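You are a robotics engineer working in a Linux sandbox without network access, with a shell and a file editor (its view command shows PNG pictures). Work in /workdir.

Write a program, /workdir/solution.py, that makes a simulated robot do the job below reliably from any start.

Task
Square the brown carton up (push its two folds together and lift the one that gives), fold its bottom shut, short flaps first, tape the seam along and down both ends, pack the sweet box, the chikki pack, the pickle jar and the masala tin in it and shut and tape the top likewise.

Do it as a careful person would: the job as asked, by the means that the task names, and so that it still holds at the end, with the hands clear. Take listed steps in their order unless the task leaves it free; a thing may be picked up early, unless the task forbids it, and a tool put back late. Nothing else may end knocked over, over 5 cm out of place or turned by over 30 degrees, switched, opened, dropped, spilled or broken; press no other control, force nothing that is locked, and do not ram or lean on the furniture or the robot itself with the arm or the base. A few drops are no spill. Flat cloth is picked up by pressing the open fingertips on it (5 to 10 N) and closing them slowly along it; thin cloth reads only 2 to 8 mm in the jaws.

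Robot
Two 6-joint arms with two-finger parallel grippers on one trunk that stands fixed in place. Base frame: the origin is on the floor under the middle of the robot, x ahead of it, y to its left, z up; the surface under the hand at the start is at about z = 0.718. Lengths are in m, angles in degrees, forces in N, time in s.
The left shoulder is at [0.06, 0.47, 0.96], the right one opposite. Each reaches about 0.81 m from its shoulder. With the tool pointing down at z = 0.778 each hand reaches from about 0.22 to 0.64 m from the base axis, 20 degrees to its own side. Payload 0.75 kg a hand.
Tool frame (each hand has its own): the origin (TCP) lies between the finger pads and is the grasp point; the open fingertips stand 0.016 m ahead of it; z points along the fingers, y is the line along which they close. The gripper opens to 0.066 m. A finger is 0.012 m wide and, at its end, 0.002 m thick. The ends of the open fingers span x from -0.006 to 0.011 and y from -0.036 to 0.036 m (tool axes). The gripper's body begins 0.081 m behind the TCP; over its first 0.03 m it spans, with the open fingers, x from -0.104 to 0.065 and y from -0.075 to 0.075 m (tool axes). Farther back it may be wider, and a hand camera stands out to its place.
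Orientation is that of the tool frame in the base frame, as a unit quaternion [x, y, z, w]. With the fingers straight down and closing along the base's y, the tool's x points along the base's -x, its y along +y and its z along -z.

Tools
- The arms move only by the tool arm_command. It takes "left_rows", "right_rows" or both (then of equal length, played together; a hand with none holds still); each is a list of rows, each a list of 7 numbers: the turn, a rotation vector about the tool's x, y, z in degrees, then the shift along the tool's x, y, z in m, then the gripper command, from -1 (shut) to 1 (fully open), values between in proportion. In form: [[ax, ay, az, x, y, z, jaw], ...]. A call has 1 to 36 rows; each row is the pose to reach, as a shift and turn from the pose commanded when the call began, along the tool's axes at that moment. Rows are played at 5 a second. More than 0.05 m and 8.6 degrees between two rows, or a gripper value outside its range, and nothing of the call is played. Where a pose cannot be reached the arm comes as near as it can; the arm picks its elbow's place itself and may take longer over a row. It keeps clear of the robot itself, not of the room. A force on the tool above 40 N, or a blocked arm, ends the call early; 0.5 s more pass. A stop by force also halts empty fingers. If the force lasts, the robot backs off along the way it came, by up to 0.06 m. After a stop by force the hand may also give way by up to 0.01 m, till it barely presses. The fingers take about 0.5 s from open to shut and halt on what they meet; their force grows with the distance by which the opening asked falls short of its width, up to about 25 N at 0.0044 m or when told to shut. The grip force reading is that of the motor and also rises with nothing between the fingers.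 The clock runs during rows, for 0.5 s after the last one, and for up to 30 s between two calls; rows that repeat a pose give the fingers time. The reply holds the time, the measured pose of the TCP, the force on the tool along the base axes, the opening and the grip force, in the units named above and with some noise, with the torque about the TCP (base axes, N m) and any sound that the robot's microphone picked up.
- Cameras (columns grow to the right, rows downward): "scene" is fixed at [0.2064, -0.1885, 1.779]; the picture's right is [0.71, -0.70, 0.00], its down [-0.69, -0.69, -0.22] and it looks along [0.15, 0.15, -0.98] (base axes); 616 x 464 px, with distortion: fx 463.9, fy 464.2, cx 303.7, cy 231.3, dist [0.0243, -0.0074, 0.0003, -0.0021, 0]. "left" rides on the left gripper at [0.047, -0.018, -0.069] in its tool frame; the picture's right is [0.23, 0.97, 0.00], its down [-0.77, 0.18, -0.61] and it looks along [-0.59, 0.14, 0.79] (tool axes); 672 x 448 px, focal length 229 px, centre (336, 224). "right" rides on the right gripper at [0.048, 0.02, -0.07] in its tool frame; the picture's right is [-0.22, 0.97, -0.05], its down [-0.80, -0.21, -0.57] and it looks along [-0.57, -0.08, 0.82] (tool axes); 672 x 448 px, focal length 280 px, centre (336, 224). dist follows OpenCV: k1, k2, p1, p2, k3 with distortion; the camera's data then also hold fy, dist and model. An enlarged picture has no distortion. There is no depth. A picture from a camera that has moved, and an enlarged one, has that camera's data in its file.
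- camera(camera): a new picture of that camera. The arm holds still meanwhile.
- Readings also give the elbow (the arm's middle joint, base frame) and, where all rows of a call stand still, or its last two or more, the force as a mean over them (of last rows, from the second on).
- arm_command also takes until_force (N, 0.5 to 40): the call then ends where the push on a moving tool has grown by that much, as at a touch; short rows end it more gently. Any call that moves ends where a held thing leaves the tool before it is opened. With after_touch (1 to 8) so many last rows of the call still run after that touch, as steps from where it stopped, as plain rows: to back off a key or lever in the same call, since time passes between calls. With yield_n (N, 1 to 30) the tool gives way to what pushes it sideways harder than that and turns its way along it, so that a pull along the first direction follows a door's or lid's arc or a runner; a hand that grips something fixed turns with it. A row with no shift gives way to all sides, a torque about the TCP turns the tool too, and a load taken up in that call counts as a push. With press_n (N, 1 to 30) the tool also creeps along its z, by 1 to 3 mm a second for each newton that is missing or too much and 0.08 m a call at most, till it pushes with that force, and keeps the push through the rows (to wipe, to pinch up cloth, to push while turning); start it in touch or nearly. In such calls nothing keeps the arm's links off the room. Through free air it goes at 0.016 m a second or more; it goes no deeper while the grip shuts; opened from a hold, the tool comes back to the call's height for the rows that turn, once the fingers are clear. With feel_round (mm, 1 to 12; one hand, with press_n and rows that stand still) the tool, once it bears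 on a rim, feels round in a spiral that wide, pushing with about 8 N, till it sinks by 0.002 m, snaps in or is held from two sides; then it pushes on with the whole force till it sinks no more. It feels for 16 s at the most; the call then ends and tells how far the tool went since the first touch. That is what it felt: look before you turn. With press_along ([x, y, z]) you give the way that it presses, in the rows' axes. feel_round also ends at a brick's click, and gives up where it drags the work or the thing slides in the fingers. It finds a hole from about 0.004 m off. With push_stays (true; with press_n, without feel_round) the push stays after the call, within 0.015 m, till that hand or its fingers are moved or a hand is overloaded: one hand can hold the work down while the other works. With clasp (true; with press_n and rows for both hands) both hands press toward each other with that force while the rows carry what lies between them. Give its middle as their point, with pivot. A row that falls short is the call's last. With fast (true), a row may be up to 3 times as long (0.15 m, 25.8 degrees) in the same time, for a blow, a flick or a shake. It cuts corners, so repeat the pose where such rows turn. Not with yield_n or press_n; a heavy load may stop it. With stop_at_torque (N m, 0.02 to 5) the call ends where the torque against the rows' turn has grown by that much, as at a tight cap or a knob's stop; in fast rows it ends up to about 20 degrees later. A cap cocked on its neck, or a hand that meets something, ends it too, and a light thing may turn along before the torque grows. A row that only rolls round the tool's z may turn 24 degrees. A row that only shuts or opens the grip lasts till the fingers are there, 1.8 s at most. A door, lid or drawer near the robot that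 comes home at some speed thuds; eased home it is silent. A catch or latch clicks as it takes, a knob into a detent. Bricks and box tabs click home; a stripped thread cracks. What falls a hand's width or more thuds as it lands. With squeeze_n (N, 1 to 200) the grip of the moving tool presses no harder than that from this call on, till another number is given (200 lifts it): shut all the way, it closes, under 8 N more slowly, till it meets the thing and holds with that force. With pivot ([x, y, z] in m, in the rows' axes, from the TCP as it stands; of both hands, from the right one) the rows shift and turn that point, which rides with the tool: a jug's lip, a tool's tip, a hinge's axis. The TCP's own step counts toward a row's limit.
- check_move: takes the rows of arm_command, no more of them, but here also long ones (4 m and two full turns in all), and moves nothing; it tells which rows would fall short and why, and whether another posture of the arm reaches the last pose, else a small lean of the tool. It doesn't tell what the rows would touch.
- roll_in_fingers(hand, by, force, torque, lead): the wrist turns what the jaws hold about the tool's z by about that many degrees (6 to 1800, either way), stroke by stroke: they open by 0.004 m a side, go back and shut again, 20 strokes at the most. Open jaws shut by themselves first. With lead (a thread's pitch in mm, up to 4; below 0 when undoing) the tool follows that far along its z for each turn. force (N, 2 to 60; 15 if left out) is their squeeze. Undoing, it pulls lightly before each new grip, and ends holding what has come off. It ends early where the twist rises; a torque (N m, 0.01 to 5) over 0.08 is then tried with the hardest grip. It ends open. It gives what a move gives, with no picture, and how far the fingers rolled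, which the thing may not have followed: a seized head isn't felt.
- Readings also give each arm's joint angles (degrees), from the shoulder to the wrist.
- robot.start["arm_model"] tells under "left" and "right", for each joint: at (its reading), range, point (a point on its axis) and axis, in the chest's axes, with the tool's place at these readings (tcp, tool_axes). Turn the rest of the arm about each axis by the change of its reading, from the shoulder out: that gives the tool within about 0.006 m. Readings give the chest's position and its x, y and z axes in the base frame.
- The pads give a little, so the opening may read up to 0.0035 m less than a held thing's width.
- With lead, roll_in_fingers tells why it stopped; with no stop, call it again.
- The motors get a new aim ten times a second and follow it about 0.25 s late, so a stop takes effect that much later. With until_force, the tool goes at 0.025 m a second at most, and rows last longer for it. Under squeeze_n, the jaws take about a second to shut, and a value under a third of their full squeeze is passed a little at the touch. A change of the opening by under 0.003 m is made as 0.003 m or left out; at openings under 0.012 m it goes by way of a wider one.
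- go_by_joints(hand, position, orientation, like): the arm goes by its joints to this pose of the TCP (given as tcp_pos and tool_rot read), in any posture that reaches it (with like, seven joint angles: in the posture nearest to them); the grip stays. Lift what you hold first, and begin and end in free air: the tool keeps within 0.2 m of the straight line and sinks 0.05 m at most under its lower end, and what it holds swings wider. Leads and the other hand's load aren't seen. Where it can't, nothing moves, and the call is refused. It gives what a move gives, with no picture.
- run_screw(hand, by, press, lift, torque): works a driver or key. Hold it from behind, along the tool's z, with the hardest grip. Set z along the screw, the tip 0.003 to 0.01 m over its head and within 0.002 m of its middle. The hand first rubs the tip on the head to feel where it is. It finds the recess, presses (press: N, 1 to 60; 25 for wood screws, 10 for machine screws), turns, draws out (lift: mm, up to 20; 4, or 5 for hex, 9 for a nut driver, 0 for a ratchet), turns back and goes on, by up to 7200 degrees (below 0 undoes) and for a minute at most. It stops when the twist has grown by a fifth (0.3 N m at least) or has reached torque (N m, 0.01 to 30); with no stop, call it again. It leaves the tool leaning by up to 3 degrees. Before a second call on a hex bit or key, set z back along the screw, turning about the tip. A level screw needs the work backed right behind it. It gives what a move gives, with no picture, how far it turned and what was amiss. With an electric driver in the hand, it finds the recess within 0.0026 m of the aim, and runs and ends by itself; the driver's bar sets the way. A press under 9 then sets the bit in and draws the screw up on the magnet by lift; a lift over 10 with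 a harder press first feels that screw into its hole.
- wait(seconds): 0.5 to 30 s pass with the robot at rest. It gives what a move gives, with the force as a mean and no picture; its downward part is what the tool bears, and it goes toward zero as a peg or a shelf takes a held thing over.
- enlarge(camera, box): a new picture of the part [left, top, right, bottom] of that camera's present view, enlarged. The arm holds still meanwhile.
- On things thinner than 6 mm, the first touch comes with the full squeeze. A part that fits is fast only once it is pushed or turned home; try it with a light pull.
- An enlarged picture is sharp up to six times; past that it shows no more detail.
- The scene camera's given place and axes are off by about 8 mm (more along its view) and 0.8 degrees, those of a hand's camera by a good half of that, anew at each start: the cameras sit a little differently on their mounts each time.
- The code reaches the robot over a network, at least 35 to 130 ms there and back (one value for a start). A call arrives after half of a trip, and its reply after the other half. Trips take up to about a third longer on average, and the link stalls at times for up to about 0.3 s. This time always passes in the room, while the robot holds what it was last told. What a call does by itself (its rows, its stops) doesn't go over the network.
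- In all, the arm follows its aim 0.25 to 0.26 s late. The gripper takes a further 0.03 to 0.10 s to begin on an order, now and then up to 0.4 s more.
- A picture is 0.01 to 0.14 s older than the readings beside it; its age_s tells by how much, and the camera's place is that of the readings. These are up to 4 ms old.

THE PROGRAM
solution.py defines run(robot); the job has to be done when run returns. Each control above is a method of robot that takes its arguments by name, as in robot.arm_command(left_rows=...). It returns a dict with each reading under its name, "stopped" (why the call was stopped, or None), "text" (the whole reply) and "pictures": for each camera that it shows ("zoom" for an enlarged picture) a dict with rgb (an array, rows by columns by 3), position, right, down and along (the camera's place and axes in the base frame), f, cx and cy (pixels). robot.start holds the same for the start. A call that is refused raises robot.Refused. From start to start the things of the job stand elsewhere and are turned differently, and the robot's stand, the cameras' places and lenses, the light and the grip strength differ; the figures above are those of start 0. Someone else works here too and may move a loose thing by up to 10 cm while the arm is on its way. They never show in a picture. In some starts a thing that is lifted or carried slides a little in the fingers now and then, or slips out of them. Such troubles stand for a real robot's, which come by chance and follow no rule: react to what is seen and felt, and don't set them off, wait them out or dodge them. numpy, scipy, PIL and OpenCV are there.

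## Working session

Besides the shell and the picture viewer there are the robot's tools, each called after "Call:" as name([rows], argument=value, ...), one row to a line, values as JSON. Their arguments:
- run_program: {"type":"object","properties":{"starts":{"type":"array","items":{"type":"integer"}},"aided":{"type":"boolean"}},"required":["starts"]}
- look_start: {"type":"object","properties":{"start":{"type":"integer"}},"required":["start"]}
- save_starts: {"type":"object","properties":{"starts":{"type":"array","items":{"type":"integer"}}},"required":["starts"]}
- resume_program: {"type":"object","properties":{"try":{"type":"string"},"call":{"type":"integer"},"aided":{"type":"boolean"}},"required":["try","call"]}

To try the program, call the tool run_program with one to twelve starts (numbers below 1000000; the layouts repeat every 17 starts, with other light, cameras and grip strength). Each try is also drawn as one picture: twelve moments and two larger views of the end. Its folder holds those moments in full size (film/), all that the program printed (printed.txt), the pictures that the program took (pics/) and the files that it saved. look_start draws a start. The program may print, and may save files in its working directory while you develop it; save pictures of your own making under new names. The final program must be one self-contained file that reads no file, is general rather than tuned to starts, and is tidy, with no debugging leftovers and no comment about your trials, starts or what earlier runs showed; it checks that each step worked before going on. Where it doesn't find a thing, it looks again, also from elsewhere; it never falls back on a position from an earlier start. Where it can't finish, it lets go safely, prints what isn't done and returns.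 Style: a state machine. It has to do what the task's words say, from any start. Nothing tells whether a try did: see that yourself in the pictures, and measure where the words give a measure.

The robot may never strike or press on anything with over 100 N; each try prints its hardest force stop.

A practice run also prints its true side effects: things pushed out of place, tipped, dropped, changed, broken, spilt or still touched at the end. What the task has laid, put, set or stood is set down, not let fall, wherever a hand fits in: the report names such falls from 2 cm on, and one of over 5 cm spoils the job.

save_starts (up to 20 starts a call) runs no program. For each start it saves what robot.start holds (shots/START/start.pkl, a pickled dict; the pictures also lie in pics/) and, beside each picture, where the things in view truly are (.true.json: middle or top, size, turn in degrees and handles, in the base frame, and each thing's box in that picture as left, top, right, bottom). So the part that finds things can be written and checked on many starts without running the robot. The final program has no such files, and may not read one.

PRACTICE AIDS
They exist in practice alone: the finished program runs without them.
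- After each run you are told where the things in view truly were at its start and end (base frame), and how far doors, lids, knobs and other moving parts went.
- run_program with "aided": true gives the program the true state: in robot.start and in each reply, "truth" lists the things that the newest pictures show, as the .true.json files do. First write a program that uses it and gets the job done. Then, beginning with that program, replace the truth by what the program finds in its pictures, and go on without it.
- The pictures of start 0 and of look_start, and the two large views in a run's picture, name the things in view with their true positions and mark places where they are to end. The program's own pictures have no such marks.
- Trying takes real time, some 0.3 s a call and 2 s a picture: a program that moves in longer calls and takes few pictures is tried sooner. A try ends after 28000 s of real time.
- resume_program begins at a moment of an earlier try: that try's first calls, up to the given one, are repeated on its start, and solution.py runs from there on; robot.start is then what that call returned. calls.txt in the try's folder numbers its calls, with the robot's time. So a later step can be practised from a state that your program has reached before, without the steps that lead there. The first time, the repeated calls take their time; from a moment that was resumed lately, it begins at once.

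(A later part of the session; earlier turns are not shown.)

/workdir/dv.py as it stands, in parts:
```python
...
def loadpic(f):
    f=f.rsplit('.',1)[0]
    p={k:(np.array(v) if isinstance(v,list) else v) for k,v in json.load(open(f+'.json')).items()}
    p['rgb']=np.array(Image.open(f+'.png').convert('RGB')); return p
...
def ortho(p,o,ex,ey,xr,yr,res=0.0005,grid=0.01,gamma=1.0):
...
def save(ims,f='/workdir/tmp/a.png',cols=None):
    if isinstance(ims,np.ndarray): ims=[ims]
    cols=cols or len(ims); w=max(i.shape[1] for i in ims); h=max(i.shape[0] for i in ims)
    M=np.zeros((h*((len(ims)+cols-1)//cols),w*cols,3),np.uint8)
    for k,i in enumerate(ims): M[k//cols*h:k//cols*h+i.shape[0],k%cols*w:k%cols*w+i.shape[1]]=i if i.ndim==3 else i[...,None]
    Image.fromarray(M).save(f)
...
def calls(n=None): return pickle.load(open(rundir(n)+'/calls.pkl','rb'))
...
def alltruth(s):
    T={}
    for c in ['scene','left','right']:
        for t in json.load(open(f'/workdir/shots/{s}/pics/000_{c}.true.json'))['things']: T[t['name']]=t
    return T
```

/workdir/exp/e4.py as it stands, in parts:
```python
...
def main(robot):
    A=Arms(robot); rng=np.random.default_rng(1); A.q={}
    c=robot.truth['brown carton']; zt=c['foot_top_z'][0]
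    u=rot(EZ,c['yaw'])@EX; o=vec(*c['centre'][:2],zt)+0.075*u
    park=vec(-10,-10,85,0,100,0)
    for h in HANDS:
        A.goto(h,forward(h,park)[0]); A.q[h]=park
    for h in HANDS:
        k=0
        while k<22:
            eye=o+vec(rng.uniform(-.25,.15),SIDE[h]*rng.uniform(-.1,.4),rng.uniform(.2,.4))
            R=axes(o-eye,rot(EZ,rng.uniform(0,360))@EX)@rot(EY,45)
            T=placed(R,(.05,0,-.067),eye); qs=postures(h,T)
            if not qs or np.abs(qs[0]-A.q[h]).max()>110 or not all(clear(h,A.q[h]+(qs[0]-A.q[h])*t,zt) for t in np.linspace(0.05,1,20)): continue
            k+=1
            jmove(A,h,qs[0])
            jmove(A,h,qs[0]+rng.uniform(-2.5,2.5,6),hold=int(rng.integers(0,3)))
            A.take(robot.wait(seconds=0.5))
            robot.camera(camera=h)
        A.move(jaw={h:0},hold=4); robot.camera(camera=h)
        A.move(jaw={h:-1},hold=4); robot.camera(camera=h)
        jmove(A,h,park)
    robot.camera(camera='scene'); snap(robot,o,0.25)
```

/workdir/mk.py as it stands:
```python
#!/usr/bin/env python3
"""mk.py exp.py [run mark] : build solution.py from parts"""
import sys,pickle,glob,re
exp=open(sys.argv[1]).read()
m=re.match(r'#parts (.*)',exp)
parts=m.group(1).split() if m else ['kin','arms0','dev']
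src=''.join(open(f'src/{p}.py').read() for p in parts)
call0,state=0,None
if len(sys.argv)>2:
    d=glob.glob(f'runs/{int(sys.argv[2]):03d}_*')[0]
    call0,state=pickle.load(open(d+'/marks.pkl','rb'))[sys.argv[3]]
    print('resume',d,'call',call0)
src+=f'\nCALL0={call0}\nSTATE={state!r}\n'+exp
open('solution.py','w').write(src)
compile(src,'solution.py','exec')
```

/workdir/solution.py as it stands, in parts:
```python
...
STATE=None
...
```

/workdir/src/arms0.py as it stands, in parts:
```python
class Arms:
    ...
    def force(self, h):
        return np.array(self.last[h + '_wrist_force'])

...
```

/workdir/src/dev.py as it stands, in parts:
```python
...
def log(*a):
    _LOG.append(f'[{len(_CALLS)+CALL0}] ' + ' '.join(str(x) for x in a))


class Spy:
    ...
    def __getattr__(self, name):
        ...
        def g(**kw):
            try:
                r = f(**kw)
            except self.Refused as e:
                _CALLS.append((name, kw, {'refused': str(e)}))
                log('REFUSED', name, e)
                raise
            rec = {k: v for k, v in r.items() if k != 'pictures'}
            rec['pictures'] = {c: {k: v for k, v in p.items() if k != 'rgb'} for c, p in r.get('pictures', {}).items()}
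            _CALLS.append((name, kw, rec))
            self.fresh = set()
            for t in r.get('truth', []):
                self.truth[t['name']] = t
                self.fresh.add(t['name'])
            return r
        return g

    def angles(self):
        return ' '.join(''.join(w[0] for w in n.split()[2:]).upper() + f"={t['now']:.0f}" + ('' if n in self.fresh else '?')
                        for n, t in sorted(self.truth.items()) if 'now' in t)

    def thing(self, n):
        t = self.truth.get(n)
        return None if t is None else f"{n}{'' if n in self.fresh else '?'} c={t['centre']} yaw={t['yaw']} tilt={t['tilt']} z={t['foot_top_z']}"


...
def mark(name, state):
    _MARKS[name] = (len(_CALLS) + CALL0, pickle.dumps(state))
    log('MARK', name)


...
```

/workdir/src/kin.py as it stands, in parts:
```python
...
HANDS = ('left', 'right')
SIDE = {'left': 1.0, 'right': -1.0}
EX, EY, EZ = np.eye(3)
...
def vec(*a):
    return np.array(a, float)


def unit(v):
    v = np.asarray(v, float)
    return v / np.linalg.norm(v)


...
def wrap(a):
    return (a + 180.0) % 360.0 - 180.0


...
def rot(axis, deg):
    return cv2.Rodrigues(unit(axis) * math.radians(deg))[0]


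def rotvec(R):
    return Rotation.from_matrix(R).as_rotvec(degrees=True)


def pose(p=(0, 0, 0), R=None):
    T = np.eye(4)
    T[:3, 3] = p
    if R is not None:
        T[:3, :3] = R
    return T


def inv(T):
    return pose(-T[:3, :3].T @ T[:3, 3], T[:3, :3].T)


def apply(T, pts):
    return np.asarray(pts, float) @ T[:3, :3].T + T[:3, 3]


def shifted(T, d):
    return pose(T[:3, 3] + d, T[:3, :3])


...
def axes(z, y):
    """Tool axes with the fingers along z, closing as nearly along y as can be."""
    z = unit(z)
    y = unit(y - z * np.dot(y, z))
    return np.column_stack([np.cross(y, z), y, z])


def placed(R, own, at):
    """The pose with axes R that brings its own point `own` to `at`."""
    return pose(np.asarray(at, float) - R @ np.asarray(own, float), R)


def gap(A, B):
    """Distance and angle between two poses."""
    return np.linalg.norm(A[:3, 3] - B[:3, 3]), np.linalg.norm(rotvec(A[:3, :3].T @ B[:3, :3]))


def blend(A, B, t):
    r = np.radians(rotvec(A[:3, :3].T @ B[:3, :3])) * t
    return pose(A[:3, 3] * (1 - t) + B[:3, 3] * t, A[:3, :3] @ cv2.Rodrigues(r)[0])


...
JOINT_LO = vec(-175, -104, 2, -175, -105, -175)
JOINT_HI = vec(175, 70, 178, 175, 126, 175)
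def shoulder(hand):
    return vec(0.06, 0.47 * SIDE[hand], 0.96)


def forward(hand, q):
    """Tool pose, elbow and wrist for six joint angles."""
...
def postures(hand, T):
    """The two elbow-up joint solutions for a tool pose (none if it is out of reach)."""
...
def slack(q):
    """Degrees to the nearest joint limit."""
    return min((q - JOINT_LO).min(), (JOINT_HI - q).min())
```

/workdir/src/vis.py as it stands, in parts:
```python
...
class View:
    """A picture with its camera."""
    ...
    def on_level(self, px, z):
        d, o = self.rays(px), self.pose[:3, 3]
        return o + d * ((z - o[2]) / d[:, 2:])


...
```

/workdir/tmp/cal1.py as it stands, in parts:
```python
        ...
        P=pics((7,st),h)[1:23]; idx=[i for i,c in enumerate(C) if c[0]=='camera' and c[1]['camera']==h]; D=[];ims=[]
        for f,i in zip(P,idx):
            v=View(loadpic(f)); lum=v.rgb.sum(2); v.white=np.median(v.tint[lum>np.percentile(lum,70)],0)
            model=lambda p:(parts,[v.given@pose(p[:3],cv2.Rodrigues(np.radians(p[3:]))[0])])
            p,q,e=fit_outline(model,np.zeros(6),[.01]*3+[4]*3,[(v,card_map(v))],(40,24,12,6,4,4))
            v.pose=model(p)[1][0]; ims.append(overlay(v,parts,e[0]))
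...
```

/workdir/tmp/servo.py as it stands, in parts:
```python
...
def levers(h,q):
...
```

View /workdir/tmp/a.png

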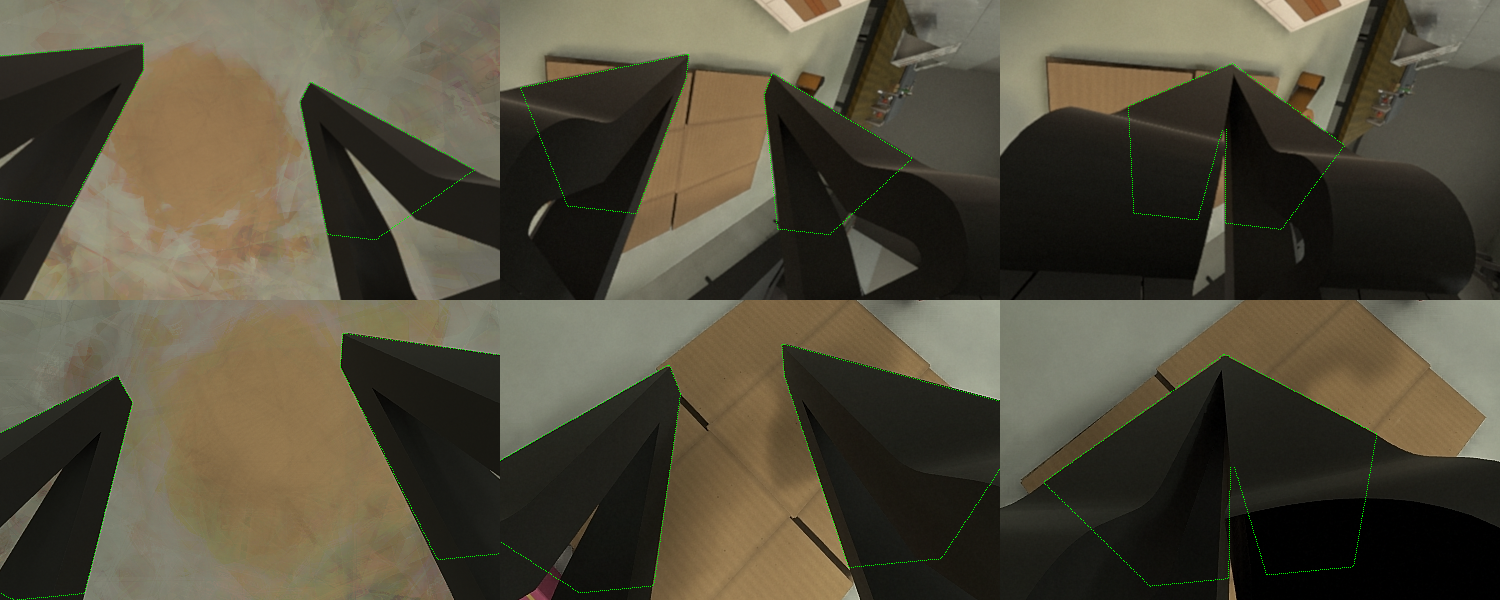

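```bash
cd /workdir; cat >> tmp/fing.py <<'E'
pickle.dump([[(v.focal,v.centre,v.given,w,e) for (v,m,w),e in zip(g,ee)] for g,ee in zip(data,E)],open('tmp/fing.pkl','wb'))
E
python3 tmp/fing.py >/dev/null
python3 - <<'E'
s=open('/workdir/tmp/cal1.py').read()
s=s.replace("        for f,i in zip(P,idx):\n","""        mx=np.percentile([loadpic(f)['rgb'].max(2) for f in P],70,axis=0); hid=cv2.dilate((mx<0.55*np.percentile(mx,80)).astype(np.uint8),np.ones((5,5)))
        m0=pickle.load(open('tmp/mounts.pkl','rb'))[len(out)]
        for f,i in zip(P,idx):
""").replace("            model=lambda","            v.hidden=hid\n            model=lambda").replace("model,np.zeros(6),[.01]*3+[4]*3","model,m0,[.005]*3+[2]*3").replace("(40,24,","(24,16,")
open('/workdir/tmp/cal1.py','w').write(s)
E
python3 tmp/cal1.py
cat > tmp/cal2.py <<'E'
from servo import *
D=pickle.load(open('tmp/cal1.pkl','rb')); G=pickle.load(open('tmp/fing.pkl','rb'))
def wedge(s,w):
    x0,x1,t,xa,xb,yi,yo,zt,yb=s
    P=np.array([(x0,0,zt),(x1,0,zt),(x0,t,zt),(x1,t,zt),(xa,yi,-34),(xb,yi,-34),(xa,yo,-34),(xb,yo+yb,-34)])/1000+(0,w/2,0)
    return np.vstack([P,P*(1,-1,1)])
S0=vec(-1.07,9.3,0.5,-16.5,20.4,4,21.4,16,-0.6)
mp=lambda p:pose(p[:3]/1000,cv2.Rodrigues(np.radians(p[3:]))[0])
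def pr(C,X,f,c): y=apply(inv(C),X); return y[:,:2]/y[:,2:]*f+c
for key in D:
    D[key]=[d for d in D[key] if d['q']>0.8]
    for d in D[key]:
        d['j']=postures(key[1],d['T'])[0]; d['F']=levers(key[1],d['j'])[0]; d['g']=d['F']@vec(1,.65,.06,-0.005)
        for k in 'X','px','n': d[k]=d[k][::3]
def go(name,sp):
    # own: mount6, off6, focal, flex6, lash6, base6, harm12, gain6
    sizes=dict(mount=[3,3,8,.4,.4,.4],off=[1.5]*6,foc=[0.02],flex=[0,5,10,50,50,50],lash=[.3]*6,glash=[.5]*6,base=[3,3,3,.3,.3,.3],harm=[.5]*12,harm2=[.5]*12,gain=[0.01]*6,tool=[3,3,3,1,1,1])
    use=['mount','off']+sp; sc=np.concatenate([sizes[u] for u in use]); print('==',name)
    for k,key in enumerate(D):
        h=key[1]
        def un(x):
            x=x*sc;o={u:np.zeros(len(sizes[u])) for u in sizes};i=0
            for u in use: o[u]=x[i:i+len(sizes[u])];i+=len(sizes[u])
            return o
        def res(x,split=False):
            o=un(x); a=[];b=[]; M=G[k][0][2]@mp(o['mount']); fs=1+o['foc'][0]
            for f,c,giv,w,(ends,t,px,n) in G[k]:
                W=wedge(S0,w); ok=(ends%8<4).any(1); a.append(0.3*((pr(M,W[ends[:,0]]*(1-t)+W[ends[:,1]]*t,f*fs,c)-px)*n).sum(1)[ok])
            for d in D[key]:
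                j=d['j']; jr=np.radians(j)
                q=j+o['off']+o['flex']*d['g']+o['lash']*np.tanh(d['dq']/0.5)+o['glash']*np.tanh(d['g']/0.003)+o['harm'][:6]*np.sin(jr)+o['harm'][6:]*np.cos(jr)+o['harm2'][:6]*np.sin(2*jr)+o['harm2'][6:]*np.cos(2*jr)+o['gain']*(j-[30,15,100,0,60,0])
                B=pose(shoulder(h))
                b.append(((pr(B@mp(o['base'])@inv(B)@forward(h,q)[0]@mp(o['tool'])@M,d['X'],d['f']*fs,d['c'])-d['px'])*d['n']).sum(1))
            if split: return np.concatenate(a)/0.3,np.concatenate(b)
            return np.concatenate(a+b+[x*2])
        r=optimize.least_squares(res,np.zeros(len(sc)),loss='soft_l1',max_nfev=15); a,b=res(r.x,True); o=un(r.x)
        print(key,len(D[key]),np.abs(a).mean().round(2),np.abs(b).mean().round(2),*[f'{u}{o[u].round(3 if u in "focgain" else 1)}' for u in use] if name=='v' else '')
if __name__=='__main__':
    go('v',[]); go('v',['flex']); 
    for e in (['foc'],['lash'],['glash'],['base'],['harm'],['gain'],['tool']): go(e[0],['flex']+e)
E
time python3 tmp/cal2.py | awk '/^==/{printf "\n"} {printf "%s%s", $0, (length($0)>60?"\n":" | ")}'
```

```text
2 [  0.4672  -0.0703 -84.4387   0.7109] 0.0008088256731217935
left [ 0.0033 -0.0007 -0.0124  1.987  -1.5741  2.0481] [0.0038 0.0036 0.0017 0.6584 0.9692 0.8206] 0.96
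right [ 0.0003  0.0021  0.0061  0.1379  0.394  -2.2959] [0.0023 0.0027 0.0016 1.0208 0.7965 0.6577] 0.94
13 [  0.452   -0.0088 -81.9237   0.7253] 0.0005187689636444448
left [-0.0037  0.0013 -0.0002 -0.3586 -0.1199 -1.9848] [0.0018 0.0011 0.0026 1.3306 0.9804 0.6905] 0.0
right [ 0.0015  0.0031 -0.0026  0.0149 -1.616   0.5473] [0.0012 0.0014 0.0019 0.691  0.558  0.299 ] 0.96
16 [  0.3938  -0.0932 -82.1634   0.7143] 0.0006445902929306246
left [-0.0014  0.0034 -0.0115  0.3823  2.568  -0.3923] [0.0024 0.0024 0.0038 1.3692 1.0515 0.5776] 0.84
right [-0.      0.0002  0.0088 -1.1223 -0.3348  0.5139] [0.0028 0.0023 0.0017 0.7347 0.9461 0.5532] 0.0

== v | (2, 'left') 22 0.99 0.62 mount[ 0.2  0.1 -6.9  0.2  0.6  0.4] off[-0.7 -0.1 -0.2  0.9  1.9 -3.7]
(2, 'right') 22 1.08 0.52 mount[ 3.9 -0.1  5.8  0.1  0.1  0.9] off[ 0.6 -0.   0.3 -2.  -0.7 -1.2]
(13, 'left') 20 1.11 0.7 mount[-2.4  2.  -0.4  0.4 -0.2 -0.6] off[ 0.3 -0.1  0.   0.8 -1.4  1. ]
(13, 'right') 22 1.28 0.54 mount[ 2.1  2.4 -0.2 -0.3 -1.  -0.3] off[-0.2 -0.2  0.2 -0.5  0.6  1.1]
(16, 'left') 22 0.93 0.63 mount[ -3.2   0.2 -11.4   0.1   0.1  -0.1] off[ 0.8  0.5 -0.3 -2.9  0.3  3.1]
(16, 'right') 20 2.7 1.31 mount[-0.7  1.4  2.8 -0.1  0.8  0.6] off[ 0.8  1.2 -0.7 -0.  -1.3  1.3]

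== v | (2, 'left') 22 0.75 0.58 mount[ 0.4  0.1 -7.8  0.1  0.5  0.4] off[-0.7  0.7 -0.6  0.9  2.1 -3.5] flex[ -0.   -1.2  -0.2  -1.6  -0.9 -20.5]
(2, 'right') 22 0.98 0.51 mount[ 3.9 -0.   5.4  0.1  0.1  0.9] off[ 0.6  0.1  0.2 -2.  -0.7 -1.2] flex[ -0.   -0.1   0.   -0.6   0.  -28.2]
(13, 'left') 20 0.83 0.62 mount[-2.3  1.7  0.7  0.5 -0.3 -0.6] off[ 0.3 -1.   0.3  0.8 -1.5  1.1] flex[ 0.   1.3  0.2  2.5  0.5 37.7]
(13, 'right') 22 0.92 0.46 mount[ 2.3  2.7 -1.7 -0.4 -1.  -0.3] off[-0.2  0.3  0.  -0.5  0.6  1.1] flex[  0.   -0.5  -0.2  -6.2  -4.7 -12.3]
(16, 'left') 22 0.74 0.56 mount[ -3.3   0.3 -13.2  -0.1   0.   -0. ] off[ 0.8  1.5 -0.6 -2.9  0.5  3.2] flex[ -0.   -1.3  -0.6  -4.5  -3.7 -51.5]
(16, 'right') 20 1.04 1.05 mount[-0.8  0.3  6.8  0.1  0.7  0.4] off[ 0.7 -0.8 -0.   0.1 -1.4  1.4] flex[-0.   2.3  1.4 16.1 11.2 37.5]

== foc | (2, 'left') 22 0.82 0.57 | (2, 'right') 22 0.91 0.51 | (13, 'left') 20 0.67 0.6 | (13, 'right') 22 0.91 0.46 | (16, 'left') 22 0.72 0.56 | (16, 'right') 20 0.75 0.94 | 
== lash | (2, 'left') 22 0.77 0.57 | (2, 'right') 22 0.89 0.51 | (13, 'left') 20 0.81 0.6 | (13, 'right') 22 0.9 0.44 | (16, 'left') 22 0.76 0.55 | (16, 'right') 20 0.8 0.98 | 
== glash | (2, 'left') 22 0.76 0.58 | (2, 'right') 22 0.89 0.51 | (13, 'left') 20 0.86 0.61 | (13, 'right') 22 0.85 0.45 | (16, 'left') 22 0.74 0.56 | (16, 'right') 20 0.98 1.04 | 
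== base | (2, 'left') 22 0.58 0.46 | (2, 'right') 22 0.82 0.49 | (13, 'left') 20 0.63 0.44 | (13, 'right') 22 0.63 0.39 | (16, 'left') 22 0.72 0.51 | (16, 'right') 20 0.6 0.54 | 
== harm | (2, 'left') 22 0.69 0.56 | (2, 'right') 22 0.72 0.49 | (13, 'left') 20 0.59 0.55 | (13, 'right') 22 0.8 0.42 | (16, 'left') 22 0.73 0.54 | (16, 'right') 20 0.67 0.75 | 
== gain | (2, 'left') 22 0.69 0.56 | (2, 'right') 22 0.83 0.5 | (13, 'left') 20 0.59 0.57 | (13, 'right') 22 0.81 0.44 | (16, 'left') 22 0.74 0.54 | (16, 'right') 20 0.64 0.79 | 
== tool | (2, 'left') 22 0.46 0.57 | (2, 'right') 22 0.44 0.49 | (13, 'left') 20 0.59 0.6 | (13, 'right') 22 0.46 0.45 | (16, 'left') 22 0.62 0.56 | (16, 'right') 20 0.56 0.94 | 
real	0m35.513s
user	1m9.685s
sys	0m0.036s
```

```bash
cd /workdir; cat > tmp/t.py <<'E'
from cal2 import *
go('v',['base','tool']); go('x',['base','tool','flex']); go('x',['base','tool','lash','glash']);go('x',['base','tool','harm'])
E
python3 tmp/t.py | awk '/^==/{printf "\n"} {printf "%s%s", $0, (length($0)>60?"\n":" | ")}'
```

```text
== v | (2, 'left') 22 0.45 0.46 mount[ 1.   0.7 -9.6  0.1 -0.   0.1] off[-0.4 -0.2 -0.   0.9  2.1 -3. ] base[ 5.8  0.5 -3.5 -0.4  0.2  0. ] tool[ 0.1 -0.1  0.5 -0.6  0.1  0.4]
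(2, 'right') 22 0.45 0.48 mount[2.9 0.3 4.  0.2 0.4 0.6] off[ 0.4  0.1  0.3 -2.  -0.7 -0.7] base[-1.5  1.1 -0.1  0.1 -0.1  0. ] tool[-1.5  0.4  1.4  0.3  0.1 -0.3]
(13, 'left') 20 0.6 0.45 mount[-2.6  0.9  1.8  0.1 -0.1 -0.5] off[-0.  -0.1 -0.4  0.8 -1.4  0.7] base[-5.   2.4 -3.9 -0.3  0.1  0. ] tool[ 0.4 -0.8 -0.5 -0.   0.2 -0.2]
(13, 'right') 22 0.45 0.39 mount[ 1.   3.5 -3.6 -0.   0.  -0.2] off[ 0.2  0.6  0.1 -0.5  0.6  1.6] base[ 2.9 -1.1 -0.3  0.1 -0.6  0. ] tool[-0.3  0.1  0.3  0.6  0.1  0.4]
(16, 'left') 22 0.61 0.53 mount[ -2.7   0.7 -13.9   0.1  -0.3  -0.1] off[ 0.9  0.4  0.  -2.9  0.4  3.2] base[ 2.5 -3.  -2.2 -0.1 -0.2 -0. ] tool[ 0.8 -0.8 -0.2 -0.4 -0.  -0.4]
(16, 'right') 20 0.57 0.55 mount[-0.3 -0.4  8.  -0.3  0.4  0.3] off[ 0.  -0.6 -0.3  0.  -1.4  0.5] base[-6.3 -1.3 -1.9  0.1  0.7  0. ] tool[-1.1  0.5  0.7  0.2  0.1  0.2]

== x | (2, 'left') 22 0.45 0.46 | (2, 'right') 22 0.45 0.47 | (13, 'left') 20 0.6 0.43 | (13, 'right') 22 0.46 0.39 | (16, 'left') 22 0.61 0.51 | (16, 'right') 20 0.57 0.53 | 
== x | (2, 'left') 22 0.45 0.45 | (2, 'right') 22 0.45 0.46 | (13, 'left') 20 0.6 0.43 | (13, 'right') 22 0.45 0.37 | (16, 'left') 22 0.61 0.51 | (16, 'right') 20 0.57 0.54 | 
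== x | (2, 'left') 22 0.45 0.45 | (2, 'right') 22 0.44 0.46 | (13, 'left') 20 0.6 0.44 | (13, 'right') 22 0.45 0.37 | (16, 'left') 22 0.61 0.52 | (16, 'right') 20 0.57 0.52 | 
```

```bash
cd /workdir
cat > tmp/t.py <<'E'
from dv import *
for s,pts in ((1,[(100,374),(600,343)]),(2,[(60,242),(400,443)]),(9,[(100,346),(600,333)]),(15,[(200,358),(600,308)]),(3,[(394,18),(583,46)])):
    v=View(loadpic(f'shots/{s}/pics/000_scene.png'))
    print(s,'platform',v.on_level(pts,0.834)[:,:2].ravel())
ims=[]
for s in range(17):
    p=loadpic(f'shots/{s}/pics/000_scene.png'); T=alltruth(s)
    ims.append(ortho(p,vec(0,0,T['sweet box']['foot_top_z'][0]),-EY,EX,(-0.6,0.85),(0.1,1.0),0.0036,grid=0.1,gamma=0.8))
    cv2.putText(ims[-1],str(s),(30,30),0,0.7,(0,255,0),2)
save(ims,cols=4)
E
python3 tmp/t.py
```

```text
1 platform [ 0.1945  0.3582  0.1838 -0.484 ]
2 platform [ 0.0809  0.5004  0.1104 -0.2821]
9 platform [ 0.1766  0.332   0.165  -0.5348]
15 platform [ 0.2091  0.1947  0.1916 -0.539 ]
3 platform [ 0.1715 -0.6093 -0.2519 -0.6141]
```

View /workdir/tmp/a.png

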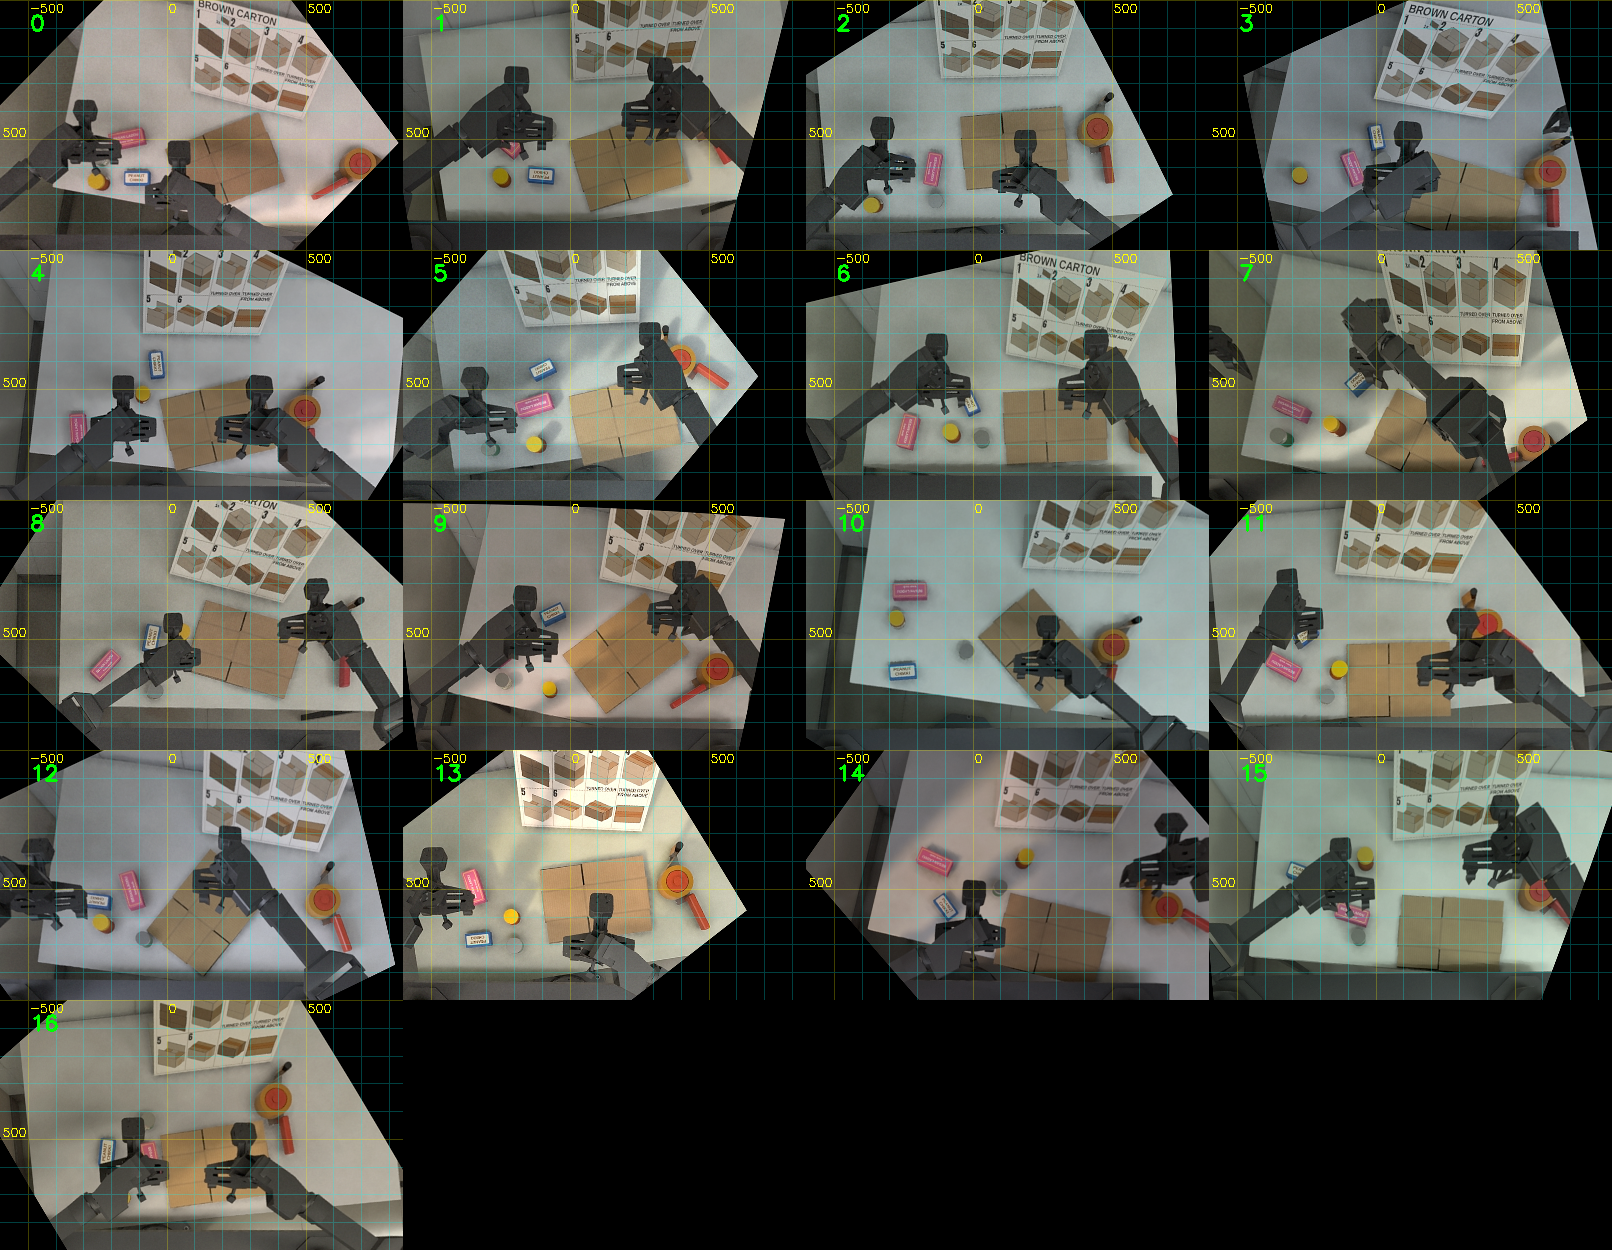

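```bash
cd /workdir
cat > src/arms.py <<'E'


# ---------------------------------------------------------------- the arms

class Trouble(Exception):
    """A step did not go as planned."""


TIP = vec(0.004, 0.0, 0.016)
OPEN = 0.066
STIFFNESS = vec(150, 115, 300, 25, 70, 10)
PLATFORM = (pose((-0.1, 0, 0.81)), vec(0.28, 0.61, 0.025))


def twist(p):
    return pose(p[:3], cv2.Rodrigues(np.radians(p[3:6]))[0])


def hand_balls(width):
    """Balls (x, y, z, radius) that fill the gripper, in the tool's axes."""
    balls = [(0.054, 0, -0.082, 0.017), (0.03, 0, -0.09, 0.012), (-0.03, 0, -0.1, 0.016), (-0.055, 0, -0.125, 0.018),
             (-0.075, 0, -0.122, 0.026), (-0.097, 0, -0.113, 0.026), (0, 0, -0.125, 0.034), (0, 0, -0.16, 0.034)]
    balls += [(0, y, -0.092, 0.024) for y in (-0.058, -0.03, 0, 0.03, 0.058)]
    finger = [(0.004, 0.001, 0.012, 0.004), (0.004, 0.004, 0.001, 0.008), (0.003, 0.008, -0.013, 0.011),
              (0.01, 0.012, -0.03, 0.011), (-0.007, 0.012, -0.03, 0.011), (0.016, 0.016, -0.053, 0.015), (-0.015, 0.016, -0.055, 0.015)]
    return np.array(balls + [(x, s * (y + width / 2), z, r) for x, y, z, r in finger for s in (1, -1)])


def box_gap(balls, box):
    """The least distance from balls to a box, given as its pose and half sizes."""
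    d = np.abs((balls[:, :3] - box[0][:3, 3]) @ box[0][:3, :3]) - box[1]
    return (np.linalg.norm(np.maximum(d, 0), axis=1) + np.minimum(d.max(1), 0) - balls[:, 3]).min()


def ball_gap(a, b):
    return (np.linalg.norm(a[:, None, :3] - b[:, :3], axis=2) - a[:, None, 3] - b[:, 3]).min()


class Arm:
    """One arm: its readings, how it truly stands, and how it answers a command."""

    def __init__(self, hand):
        self.hand = hand
        self.calibrate(np.zeros(18))
        self.mount = None
        self.jaw = 1.0
        self.way = np.zeros(6)
        self.trim = np.zeros(6)
        self.weight = (0.0, np.zeros(3))
        self.push = (np.zeros(3), TIP)
        self.held = np.zeros((0, 4))
        self.sure = False

    def calibrate(self, p):
        at = pose(shoulder(self.hand))
        self.base, self.zero, self.flange = at @ twist(p[:6]) @ inv(at), p[6:12], twist(p[12:18])

    def read(self, reply):
        h = self.hand
        self.q = np.delete(np.asarray(reply[h + '_joint angles'], float), 2)
        self.reading = pose(reply[h + '_tcp_pos'], Rotation.from_quat(reply[h + '_tool_rot']).as_matrix())
        self.force = np.asarray(reply.get(h + '_mean force', reply[h + '_wrist_force']), float)
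        self.width = reply[h + '_grip_width']

    def tool_at(self, q):
        return self.base @ forward(self.hand, q + self.zero)[0] @ self.flange

    @property
    def tool(self):
        """Where the tool truly is."""
        rest = inv(forward(self.hand, self.q)[0]) @ self.reading
        return self.base @ forward(self.hand, self.q + self.zero)[0] @ rest @ self.flange

    @property
    def aim(self):
        """Where the tool is meant to be."""
        return self.tool_at(self.goal)

    def solutions(self, T):
        found = postures(self.hand, inv(self.base) @ T @ inv(self.flange))
        return [q - self.zero for q in found if slack(q - self.zero) > 1.5 and q[2] > 20]

    def follow(self, poses, q):
        """The joint path through poses from q on, or None where the arm can't keep to it."""
        path = []
        for T in poses:
            found = self.solutions(T)
            if not found:
                return None
            near = min(found, key=lambda s: np.abs(s - q).sum())
            if np.abs(near - q).max() > 45:
                return None
            path.append(q := near)
        return path

    def balls(self, q, width=None):
        T, elbow, wrist = forward(self.hand, q + self.zero)
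        own = np.vstack([hand_balls(self.width if width is None else width), self.held])
        links = [(*(elbow + (wrist - elbow) * t), r) for t, r in ((0, 0.055), (0.2, 0.04), (0.4, 0.03), (0.6, 0.035), (0.8, 0.042), (1, 0.042))]
        balls = np.vstack([np.c_[apply(T, own[:, :3]), own[:, 3]], links])
        balls[:, :3] = apply(self.base, balls[:, :3])
        return balls

    def order(self, q):
        """The pose to command so that the soft, rubbing joints come to q, bearing the load and the push."""
        self.way = np.clip(self.way + (q - self.goal) / 0.15, -1, 1)
        self.trim *= math.exp(-np.abs(q - self.goal).max() / 25)
        self.goal = q
        T, elbow, wrist = forward(self.hand, q)
        top, side = shoulder(self.hand), SIDE[self.hand]
        out = rot(EZ, -side * q[0]) @ EX
        fore = unit(wrist - elbow)
        pitch = np.cross(EZ, out)
        lever = out @ (elbow - top + 0.65 * (wrist - elbow) + 0.06 * T[:3, 2])
        sag = vec(0, 3.7 * lever, 1.0 * out @ (wrist - elbow), 0, 0.2 * out @ T[:3, 2], 0)
        rub = vec(0.14, 0.29 + 2.1 * abs(lever), 0.33, 0.15, 0.25, 0.1)
        joints = zip((-side * EZ, pitch, pitch, -side * fore, rot(fore, -side * q[3]) @ pitch, -side * T[:3, 2]),
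                     (top, top, elbow, wrist, wrist, wrist))
        efforts = [(self.weight[0] * EZ, apply(T, self.weight[1])), (self.push[0], apply(T, self.push[1]))]
        torque = np.array([sum(axis @ np.cross(at - point, force) for force, at in efforts) for axis, point in joints])
        return forward(self.hand, q - sag + rub * self.way + self.trim + np.degrees(torque / STIFFNESS))[0]


class Body:
    """Both arms, moved in true base coordinates."""

    def __init__(self, robot):
        self.robot = robot
        self.arms = {h: Arm(h) for h in HANDS}
        self.table = 0.735
        self.things = {}
        self.take(robot.start)
        for arm in self.arms.values():
            self.guess_command(arm)

    def __getitem__(self, hand):
        return self.arms[hand]

    def take(self, reply):
        self.reply = reply
        for arm in self.arms.values():
            arm.read(reply)

    @staticmethod
    def guess_command(arm):
        arm.goal, arm.way, arm.trim, arm.sure = arm.q, np.zeros(6), np.zeros(6), False
        arm.push = (np.zeros(3), TIP)
        arm.command = arm.order(arm.q)

    def rest(self, seconds=0.5):
        self.take(self.robot.wait(seconds=seconds))

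    def play(self, paths, **options):
        """Send joint paths of equal length, one row for each posture unless the step is too long."""
        orders = {h: [self[h].command] + [self[h].order(q) for q in path] for h, path in paths.items()}
        rows = {h: [] for h in paths}
        for i in range(len(next(iter(paths.values())))):
            gaps = [gap(o[i], o[i + 1]) for o in orders.values()]
            n = max(1, *(math.ceil(max(d / 0.048, a / 8.3)) for d, a in gaps))
            for h, o in orders.items():
                rows[h] += [blend(o[i], o[i + 1], (k + 1) / n) for k in range(n)]
        count = len(next(iter(rows.values())))
        size = math.ceil(count / math.ceil(count / 36))
        for first in range(0, count, size):
            args = {}
            for h in rows:
                steps = [inv(self[h].command) @ T for T in rows[h][first:first + size]]
                args[h + '_rows'] = [[*map(float, rotvec(D[:3, :3])), *map(float, D[:3, 3]), float(self[h].jaw)] for D in steps]
            self.take(self.robot.arm_command(**args, **options))
            for h in rows:
                self[h].command = rows[h][first:first + size][-1]
            if self.reply['stopped']:
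                for h in rows:
                    self.guess_command(self[h])
                raise Trouble('a move was stopped: ' + str(self.reply['stopped']))

    def move(self, left=None, right=None, speed=0.08, spin=30.0, settle=0.0, **options):
        """Straight moves through the given poses, both hands in step."""
        ways = {h: [p] if isinstance(p, np.ndarray) else list(p) for h, p in zip(HANDS, (left, right)) if p is not None}
        legs = max(map(len, ways.values()))
        ways = {h: [self[h].aim] + w + w[-1:] * (legs - len(w)) for h, w in ways.items()}
        poses = {h: [] for h in ways}
        for i in range(legs):
            n = max(1, *(math.ceil(5 * max(d / speed, a / spin) - 0.2) for d, a in (gap(w[i], w[i + 1]) for w in ways.values())))
            for h, w in ways.items():
                poses[h] += [blend(w[i], w[i + 1], (k + 1) / n) for k in range(n)]
        paths = {h: self[h].follow(p, self[h].goal) for h, p in poses.items()}
        for h, path in paths.items():
            if path is None:
                raise Trouble(f'the {h} hand cannot reach along its path')
        self.play(paths, **options)
        if settle:
            self.settle(*ways, within=settle)

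    def settle(self, *hands, within=0.0015):
        """In free air, trim the command until the hands are where they are meant to be."""
        for _ in range(3):
            off = [h for h in hands if gap(self[h].tool, self[h].aim)[0] > within]
            if not off:
                break
            for h in off:
                arm = self[h]
                path = arm.follow([arm.tool], arm.q)
                miss = arm.goal - (path[0] if path and abs(arm.q[4]) > 10 else arm.q)
                arm.way = np.where(np.abs(miss) > 0.12, np.sign(miss), arm.way)
                arm.trim = np.clip(arm.trim + 0.8 * miss * (np.abs(miss) > 0.12), -2, 2)
            self.play({h: [self[h].goal] * 2 for h in off})

    def grip(self, hand, opening, squeeze=200):
        arm = self[hand]
        arm.jaw = 2 * opening / OPEN - 1
        self.play({hand: [arm.goal] * (3 if squeeze == 200 else 7)}, squeeze_n=squeeze)
        return arm.width

    def press(self, hand, force, at=TIP, rows=3):
        """Lean on what the tool's point `at` touches with about this force, until told otherwise."""
        arm = self[hand]
        arm.push = (np.asarray(force, float), np.asarray(at, float))
        self.play({hand: [arm.goal] * rows})

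    def room(self, hand, q, width=None, skip=()):
        """The least distance between the arm in posture q and everything else."""
        balls = self[hand].balls(q, width)
        other = self[HANDS[hand == 'left']]
        gaps = [box_gap(balls, box) for name, box in self.things.items() if name not in skip]
        gaps.append(box_gap(balls, PLATFORM) - 0.005)
        if 'table' not in skip:
            gaps.append((balls[:, 2] - balls[:, 3]).min() - self.table)
        if 'arm' not in skip:
            gaps.append(ball_gap(balls, other.balls(other.goal)) - 0.01)
        return min(gaps)

    def route(self, hand, goal, margin=0.03):
        """Postures between which the arm can swing freely, from where it is to the goal."""
        start = self[hand].goal
        ends = [(q, min(self.room(hand, q), margin) - 0.003) for q in (start, goal)]

        def free(a, b):
            n = math.ceil(np.abs((b - a) * (1, 1, 1, 0.4, 0.5, 0.4)).max() / 2.5)
            for k in sorted(range(1, n + 1), key=lambda k: -(k & -k)):
                q = a + (b - a) * k / n
                if self.room(hand, q) < min(margin, *(room + 0.0008 * np.abs(q - end).max() for end, room in ends)):
                    return False
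            return True

        if free(start, goal):
            return [start, goal]
        rng = np.random.default_rng(0)
        reached = ([[start]], [[goal]])
        for attempt in range(900):
            side = attempt % 2
            way = reached[side][rng.integers(len(reached[side])) if attempt > 60 else 0]
            toward = (goal, start)[side] - way[-1]
            q = way[-1] + toward * rng.uniform(0, 0.7) + rng.normal(0, 1, 6) * vec(10, 8, 10, 15, 15, 15) * min(0.3 + attempt / 80, 2.5)
            q[1] -= rng.uniform(0, 25)
            q = np.clip(q, np.maximum(JOINT_LO + 5, vec(-60, -45, 25, -175, -175, -175)), np.minimum(JOINT_HI - 5, vec(95, 65, 150, 175, 175, 175)))
            if not free(way[-1], q):
                continue
            reached[side].append(way + [q])
            for rest in sorted(reached[1 - side], key=lambda w: np.abs(w[-1] - q).sum())[:3]:
                if free(q, rest[-1]):
                    whole = (way + [q] + rest[::-1])[::1 - 2 * side]
                    short = [0]
                    while short[-1] < len(whole) - 1:
                        i = short[-1]
                        short.append(next(j for j in range(len(whole) - 1, i, -1) if j == i + 1 or free(whole[i], whole[j])))
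                    return [whole[i] for i in short]
        raise Trouble(f'no free way for the {hand} arm')

    def posture_for(self, hand, poses):
        """The joint path through these poses that suits the arm best, or None."""
        arm = self[hand]
        fine = [poses[0]]
        for A, B in zip(poses, poses[1:]):
            d, a = gap(A, B)
            n = max(1, math.ceil(max(d / 0.02, a / 8)))
            fine += [blend(A, B, (k + 1) / n) for k in range(n)]
        paths = [p for p in (arm.follow(fine, q) for q in arm.solutions(poses[0])) if p]
        return min(paths, key=lambda p: np.abs(p[0] - arm.goal).sum() + 2 * abs(p[0][3]), default=None)

    def travel(self, hand, target, then=()):
        """Go round everything to a pose, in a posture from which the poses in `then` can follow; or to a posture."""
        arm = self[hand]
        if target.ndim == 2:
            path = self.posture_for(hand, [target, *then])
            if path is None:
                raise Trouble(f'the {hand} hand cannot reach its work')
            target = path[0]
        if not arm.sure and self.room(hand, arm.goal) > 0.02:
            T = arm.order(arm.goal)
            self.take(self.robot.go_by_joints(hand=hand, position=T[:3, 3].tolist(), like=np.insert(arm.goal, 2, 0).tolist(),
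                                              orientation=Rotation.from_matrix(T[:3, :3]).as_quat().tolist()))
            arm.command, arm.sure = T, True
        stops = self.route(hand, target)
        pace = 0.6 if len(arm.held) else 1.0
        path = []
        for a, b in zip(stops, stops[1:]):
            probes = [forward(hand, a + (b - a) * k / 6)[0] for k in range(7)]
            worst = max(max(d / 0.044, t / 7.8) for d, t in map(gap, probes, probes[1:]))
            n = max(1, math.ceil(max(6 * worst, np.abs(b - a).max() / 10) / pace))
            path += [a + (b - a) * k / n for k in [0.4, *range(1, n), n - 0.3, n]]
        self.play({hand: path + path[-1:]})
        if np.abs(arm.q - arm.goal).max() > 12 or gap(arm.tool, arm.aim)[0] > 0.025:
            self.guess_command(arm)
            raise Trouble(f'the {hand} arm did not arrive')
E
cat >> src/dev.py <<'E'


def rp(B, h, tag=''):
    a = B[h]; T, C = a.tool, a.aim
    log(tag, h[0].upper(), 'tip', (apply(T, TIP) - EZ * B.table).round(3), 'err', ((T[:3, 3] - C[:3, 3]) * 1000).round(1),
        rotvec(T[:3, :3] @ C[:3, :3].T).round(1), 'F', a.force.round(0), 'w', a.width, 'q', a.q.round(0).astype(int))


def truth_boxes(robot, B, extra=None):
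    for n, t in {**(extra or {}), **robot.truth}.items():
        if 'foot_top_z' in t and n != 'brown carton':
            B.things[n] = (pose(t['centre'], rot(EZ, t['yaw'])), np.array(t['size']) / 2)


def dev_body(robot, cal):
    if STATE is not None:
        B, tr, ex = pickle.loads(STATE)
        B2 = Body.__new__(Body); B2.__dict__.update(B); B2.robot = robot
        for h in HANDS:
            a = Arm.__new__(Arm); a.__dict__.update(B2.arms[h]); B2.arms[h] = a
        robot.truth = {**tr, **robot.truth}; robot.fresh = set()
        return B2, ex
    B = Body(robot)
    for h in HANDS:
        B[h].calibrate(np.array(cal[h][0])); B[h].mount = np.array(cal[h][1])
    B.table = cal['carton'][3]
    truth_boxes(robot, B, cal['truth'])
    return B, None


def dmark(name, B, ex=None):
    B.rest()
    d = {k: v for k, v in B.__dict__.items() if k not in ('robot', 'reply')}
    d['arms'] = {h: a.__dict__ for h, a in B.arms.items()}
    mark(name, (d, B.robot.truth, ex))
E
python3 - <<'E'
s=open('/workdir/src/dev.py').read()
s=s.replace("""            self.fresh = set()
""","""            self.fresh = set()
            for line in r['text'].split('\\n'):
                if name in ('arm_command', 'wait', 'go_by_joints') and not line.startswith(('time_s', 'left_', 'right_', 'chest', 'left joints allow', 'right joints allow', 'pictures')):
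                    log('TEXT', line)
""",1)
open('/workdir/src/dev.py','w').write(s)
s=open('/workdir/tmp/cal2.py').read()
s=s.replace("        print(key,len","        OUT[key]=(np.r_[o['base']*([.001]*3+[1]*3),o['off'],o['tool']*([.001]*3+[1]*3)].round(5).tolist(),(G[k][0][2]@mp(o['mount'])).round(6).tolist())\n        print(key,len").replace("def go(","OUT={}\ndef go(")
open('/workdir/tmp/cal2.py','w').write(s)
E
cat > tmp/t.py <<'E'
from cal2 import *
go('x',['base','tool'])
car={2:[0.4672,-0.0703,-84.4387,0.7109],13:[0.452,-0.0088,-81.9237,0.7253],16:[0.3938,-0.0932,-82.1634,0.7143]}
CAL={}
for s in car:
    T={}
    for c in calls((7,s)):
        for t in c[2].get('truth',[]):
            if 'foot_top_z' in t: T[t['name']]=t
    CAL[s]=dict(left=OUT[s,'left'],right=OUT[s,'right'],carton=car[s],truth=T)
    print(s,T['leaflet'],T['red tape gun'])
open('src/devcal.py','w').write(f'\nCAL={CAL!r}\n')
E
python3 tmp/t.py | tail -3
cat > exp/e5.py <<'E'
#parts kin vis arms dev devcal
def down(yaw,lean=0.0):
    return rot(EZ,yaw)@rot(EY,-lean)@axes(-EZ,EY)
def shift_good(B,robot,name,to,yaw2=None):
    t=robot.truth[name]; c=np.array(t['centre']); yaw=t['yaw'] if t['size'][0]>0.07 else -30
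    yaw=wrap(2*(yaw+30))/2-30
    T=placed(down(yaw),(0.004,0,0),vec(c[0],c[1],max(c[2],B.table+0.022)))
    box=B.things.pop(name)
    B.travel('left',shifted(T,EZ*0.07)); B.settle('left'); B.move(left=T); rp(B,'left',name)
    B.grip('left',0,10); B.move(left=shifted(T,EZ*0.1)); rp(B,'left','up'); log(robot.thing(name))
    U=pose((*to,T[2,3]+0.002),down(yaw if yaw2 is None else yaw2))
    B.move(left=[shifted(U,EZ*0.1)],speed=0.15); B.move(left=U); B.grip('left',OPEN); B.move(left=shifted(U,EZ*0.08))
    B.things[name]=(U@inv(T)@box[0],box[1]); log(robot.thing(name))
def main(robot):
    cal=CAL[2]; B,ex=dev_body(robot,cal)
    def st(t): log(t,robot.angles(),robot.thing('brown carton'))
    x,y,yaw,zt=cal['carton']
    o=vec(x,y,zt); u=rot(EZ,yaw)@EX; v=np.cross(EZ,u)
    P=lambda a,b,z:o+a*u+b*v+z*EZ
    shift_good(B,robot,'chikki pack',(0.55,0.48),-90)
    shift_good(B,robot,'sweet box',(0.44,0.48),-90)
    shift_good(B,robot,'masala tin',(0.32,0.48),0)
    # drag the flat carton left with the right hand
    T=placed(down(yaw+90),TIP,P(0.075,0,0.0125))
    B.travel('right',shifted(T,EZ*0.04)); B.settle('right'); rp(B,'right'); B.move(right=T,speed=0.04); rp(B,'right')
    B.press('right',-4*EZ); rp(B,'right','press4')
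    B.press('right',-8*EZ); rp(B,'right','press8')
    B.press('right',-4*EZ); rp(B,'right','press4')
    B.move(right=placed(down(0),TIP,vec(0.43,-0.075,zt+0.0125)),speed=0.04); rp(B,'right');st('dragged')
    B.press('right',0*EZ); B.move(right=shifted(B['right'].aim,EZ*0.05)); rp(B,'right')
    B.travel('right',pose((0.43,-0.3,0.85),down(0)))
    robot.camera(camera='scene'); st('seen')
    dmark('flat',B)
E
./mk.py exp/e5.py
```

```text
2 {'name': 'leaflet', 'centre': [0.827, -0.089, 0.844], 'size': [0.42, 0.193, 0.265], 'yaw': -88.0, 'tilt': 0, 'foot_top_z': [0.711, 0.977]} {'name': 'red tape gun', 'centre': [0.501, -0.437, 0.74], 'size': [0.307, 0.125, 0.058], 'yaw': 9.0, 'tilt': 0, 'foot_top_z': [0.711, 0.769], 'handles': [[0.411, -0.468, 0.74]]}
13 {'name': 'leaflet', 'centre': [0.809, -0.034, 0.858], 'size': [0.42, 0.193, 0.265], 'yaw': -92.0, 'tilt': 0, 'foot_top_z': [0.725, 0.991]} {'name': 'red tape gun', 'centre': [0.492, -0.376, 0.754], 'size': [0.307, 0.125, 0.058], 'yaw': 27.0, 'tilt': 0, 'foot_top_z': [0.725, 0.783], 'handles': [[0.417, -0.434, 0.754]]}
16 {'name': 'leaflet', 'centre': [0.84, -0.144, 0.847], 'size': [0.42, 0.193, 0.265], 'yaw': -83.0, 'tilt': 0, 'foot_top_z': [0.715, 0.98]} {'name': 'red tape gun', 'centre': [0.585, -0.372, 0.744], 'size': [0.307, 0.125, 0.058], 'yaw': 10.0, 'tilt': 0, 'foot_top_z': [0.715, 0.773], 'handles': [[0.496, -0.405, 0.744]]}
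```

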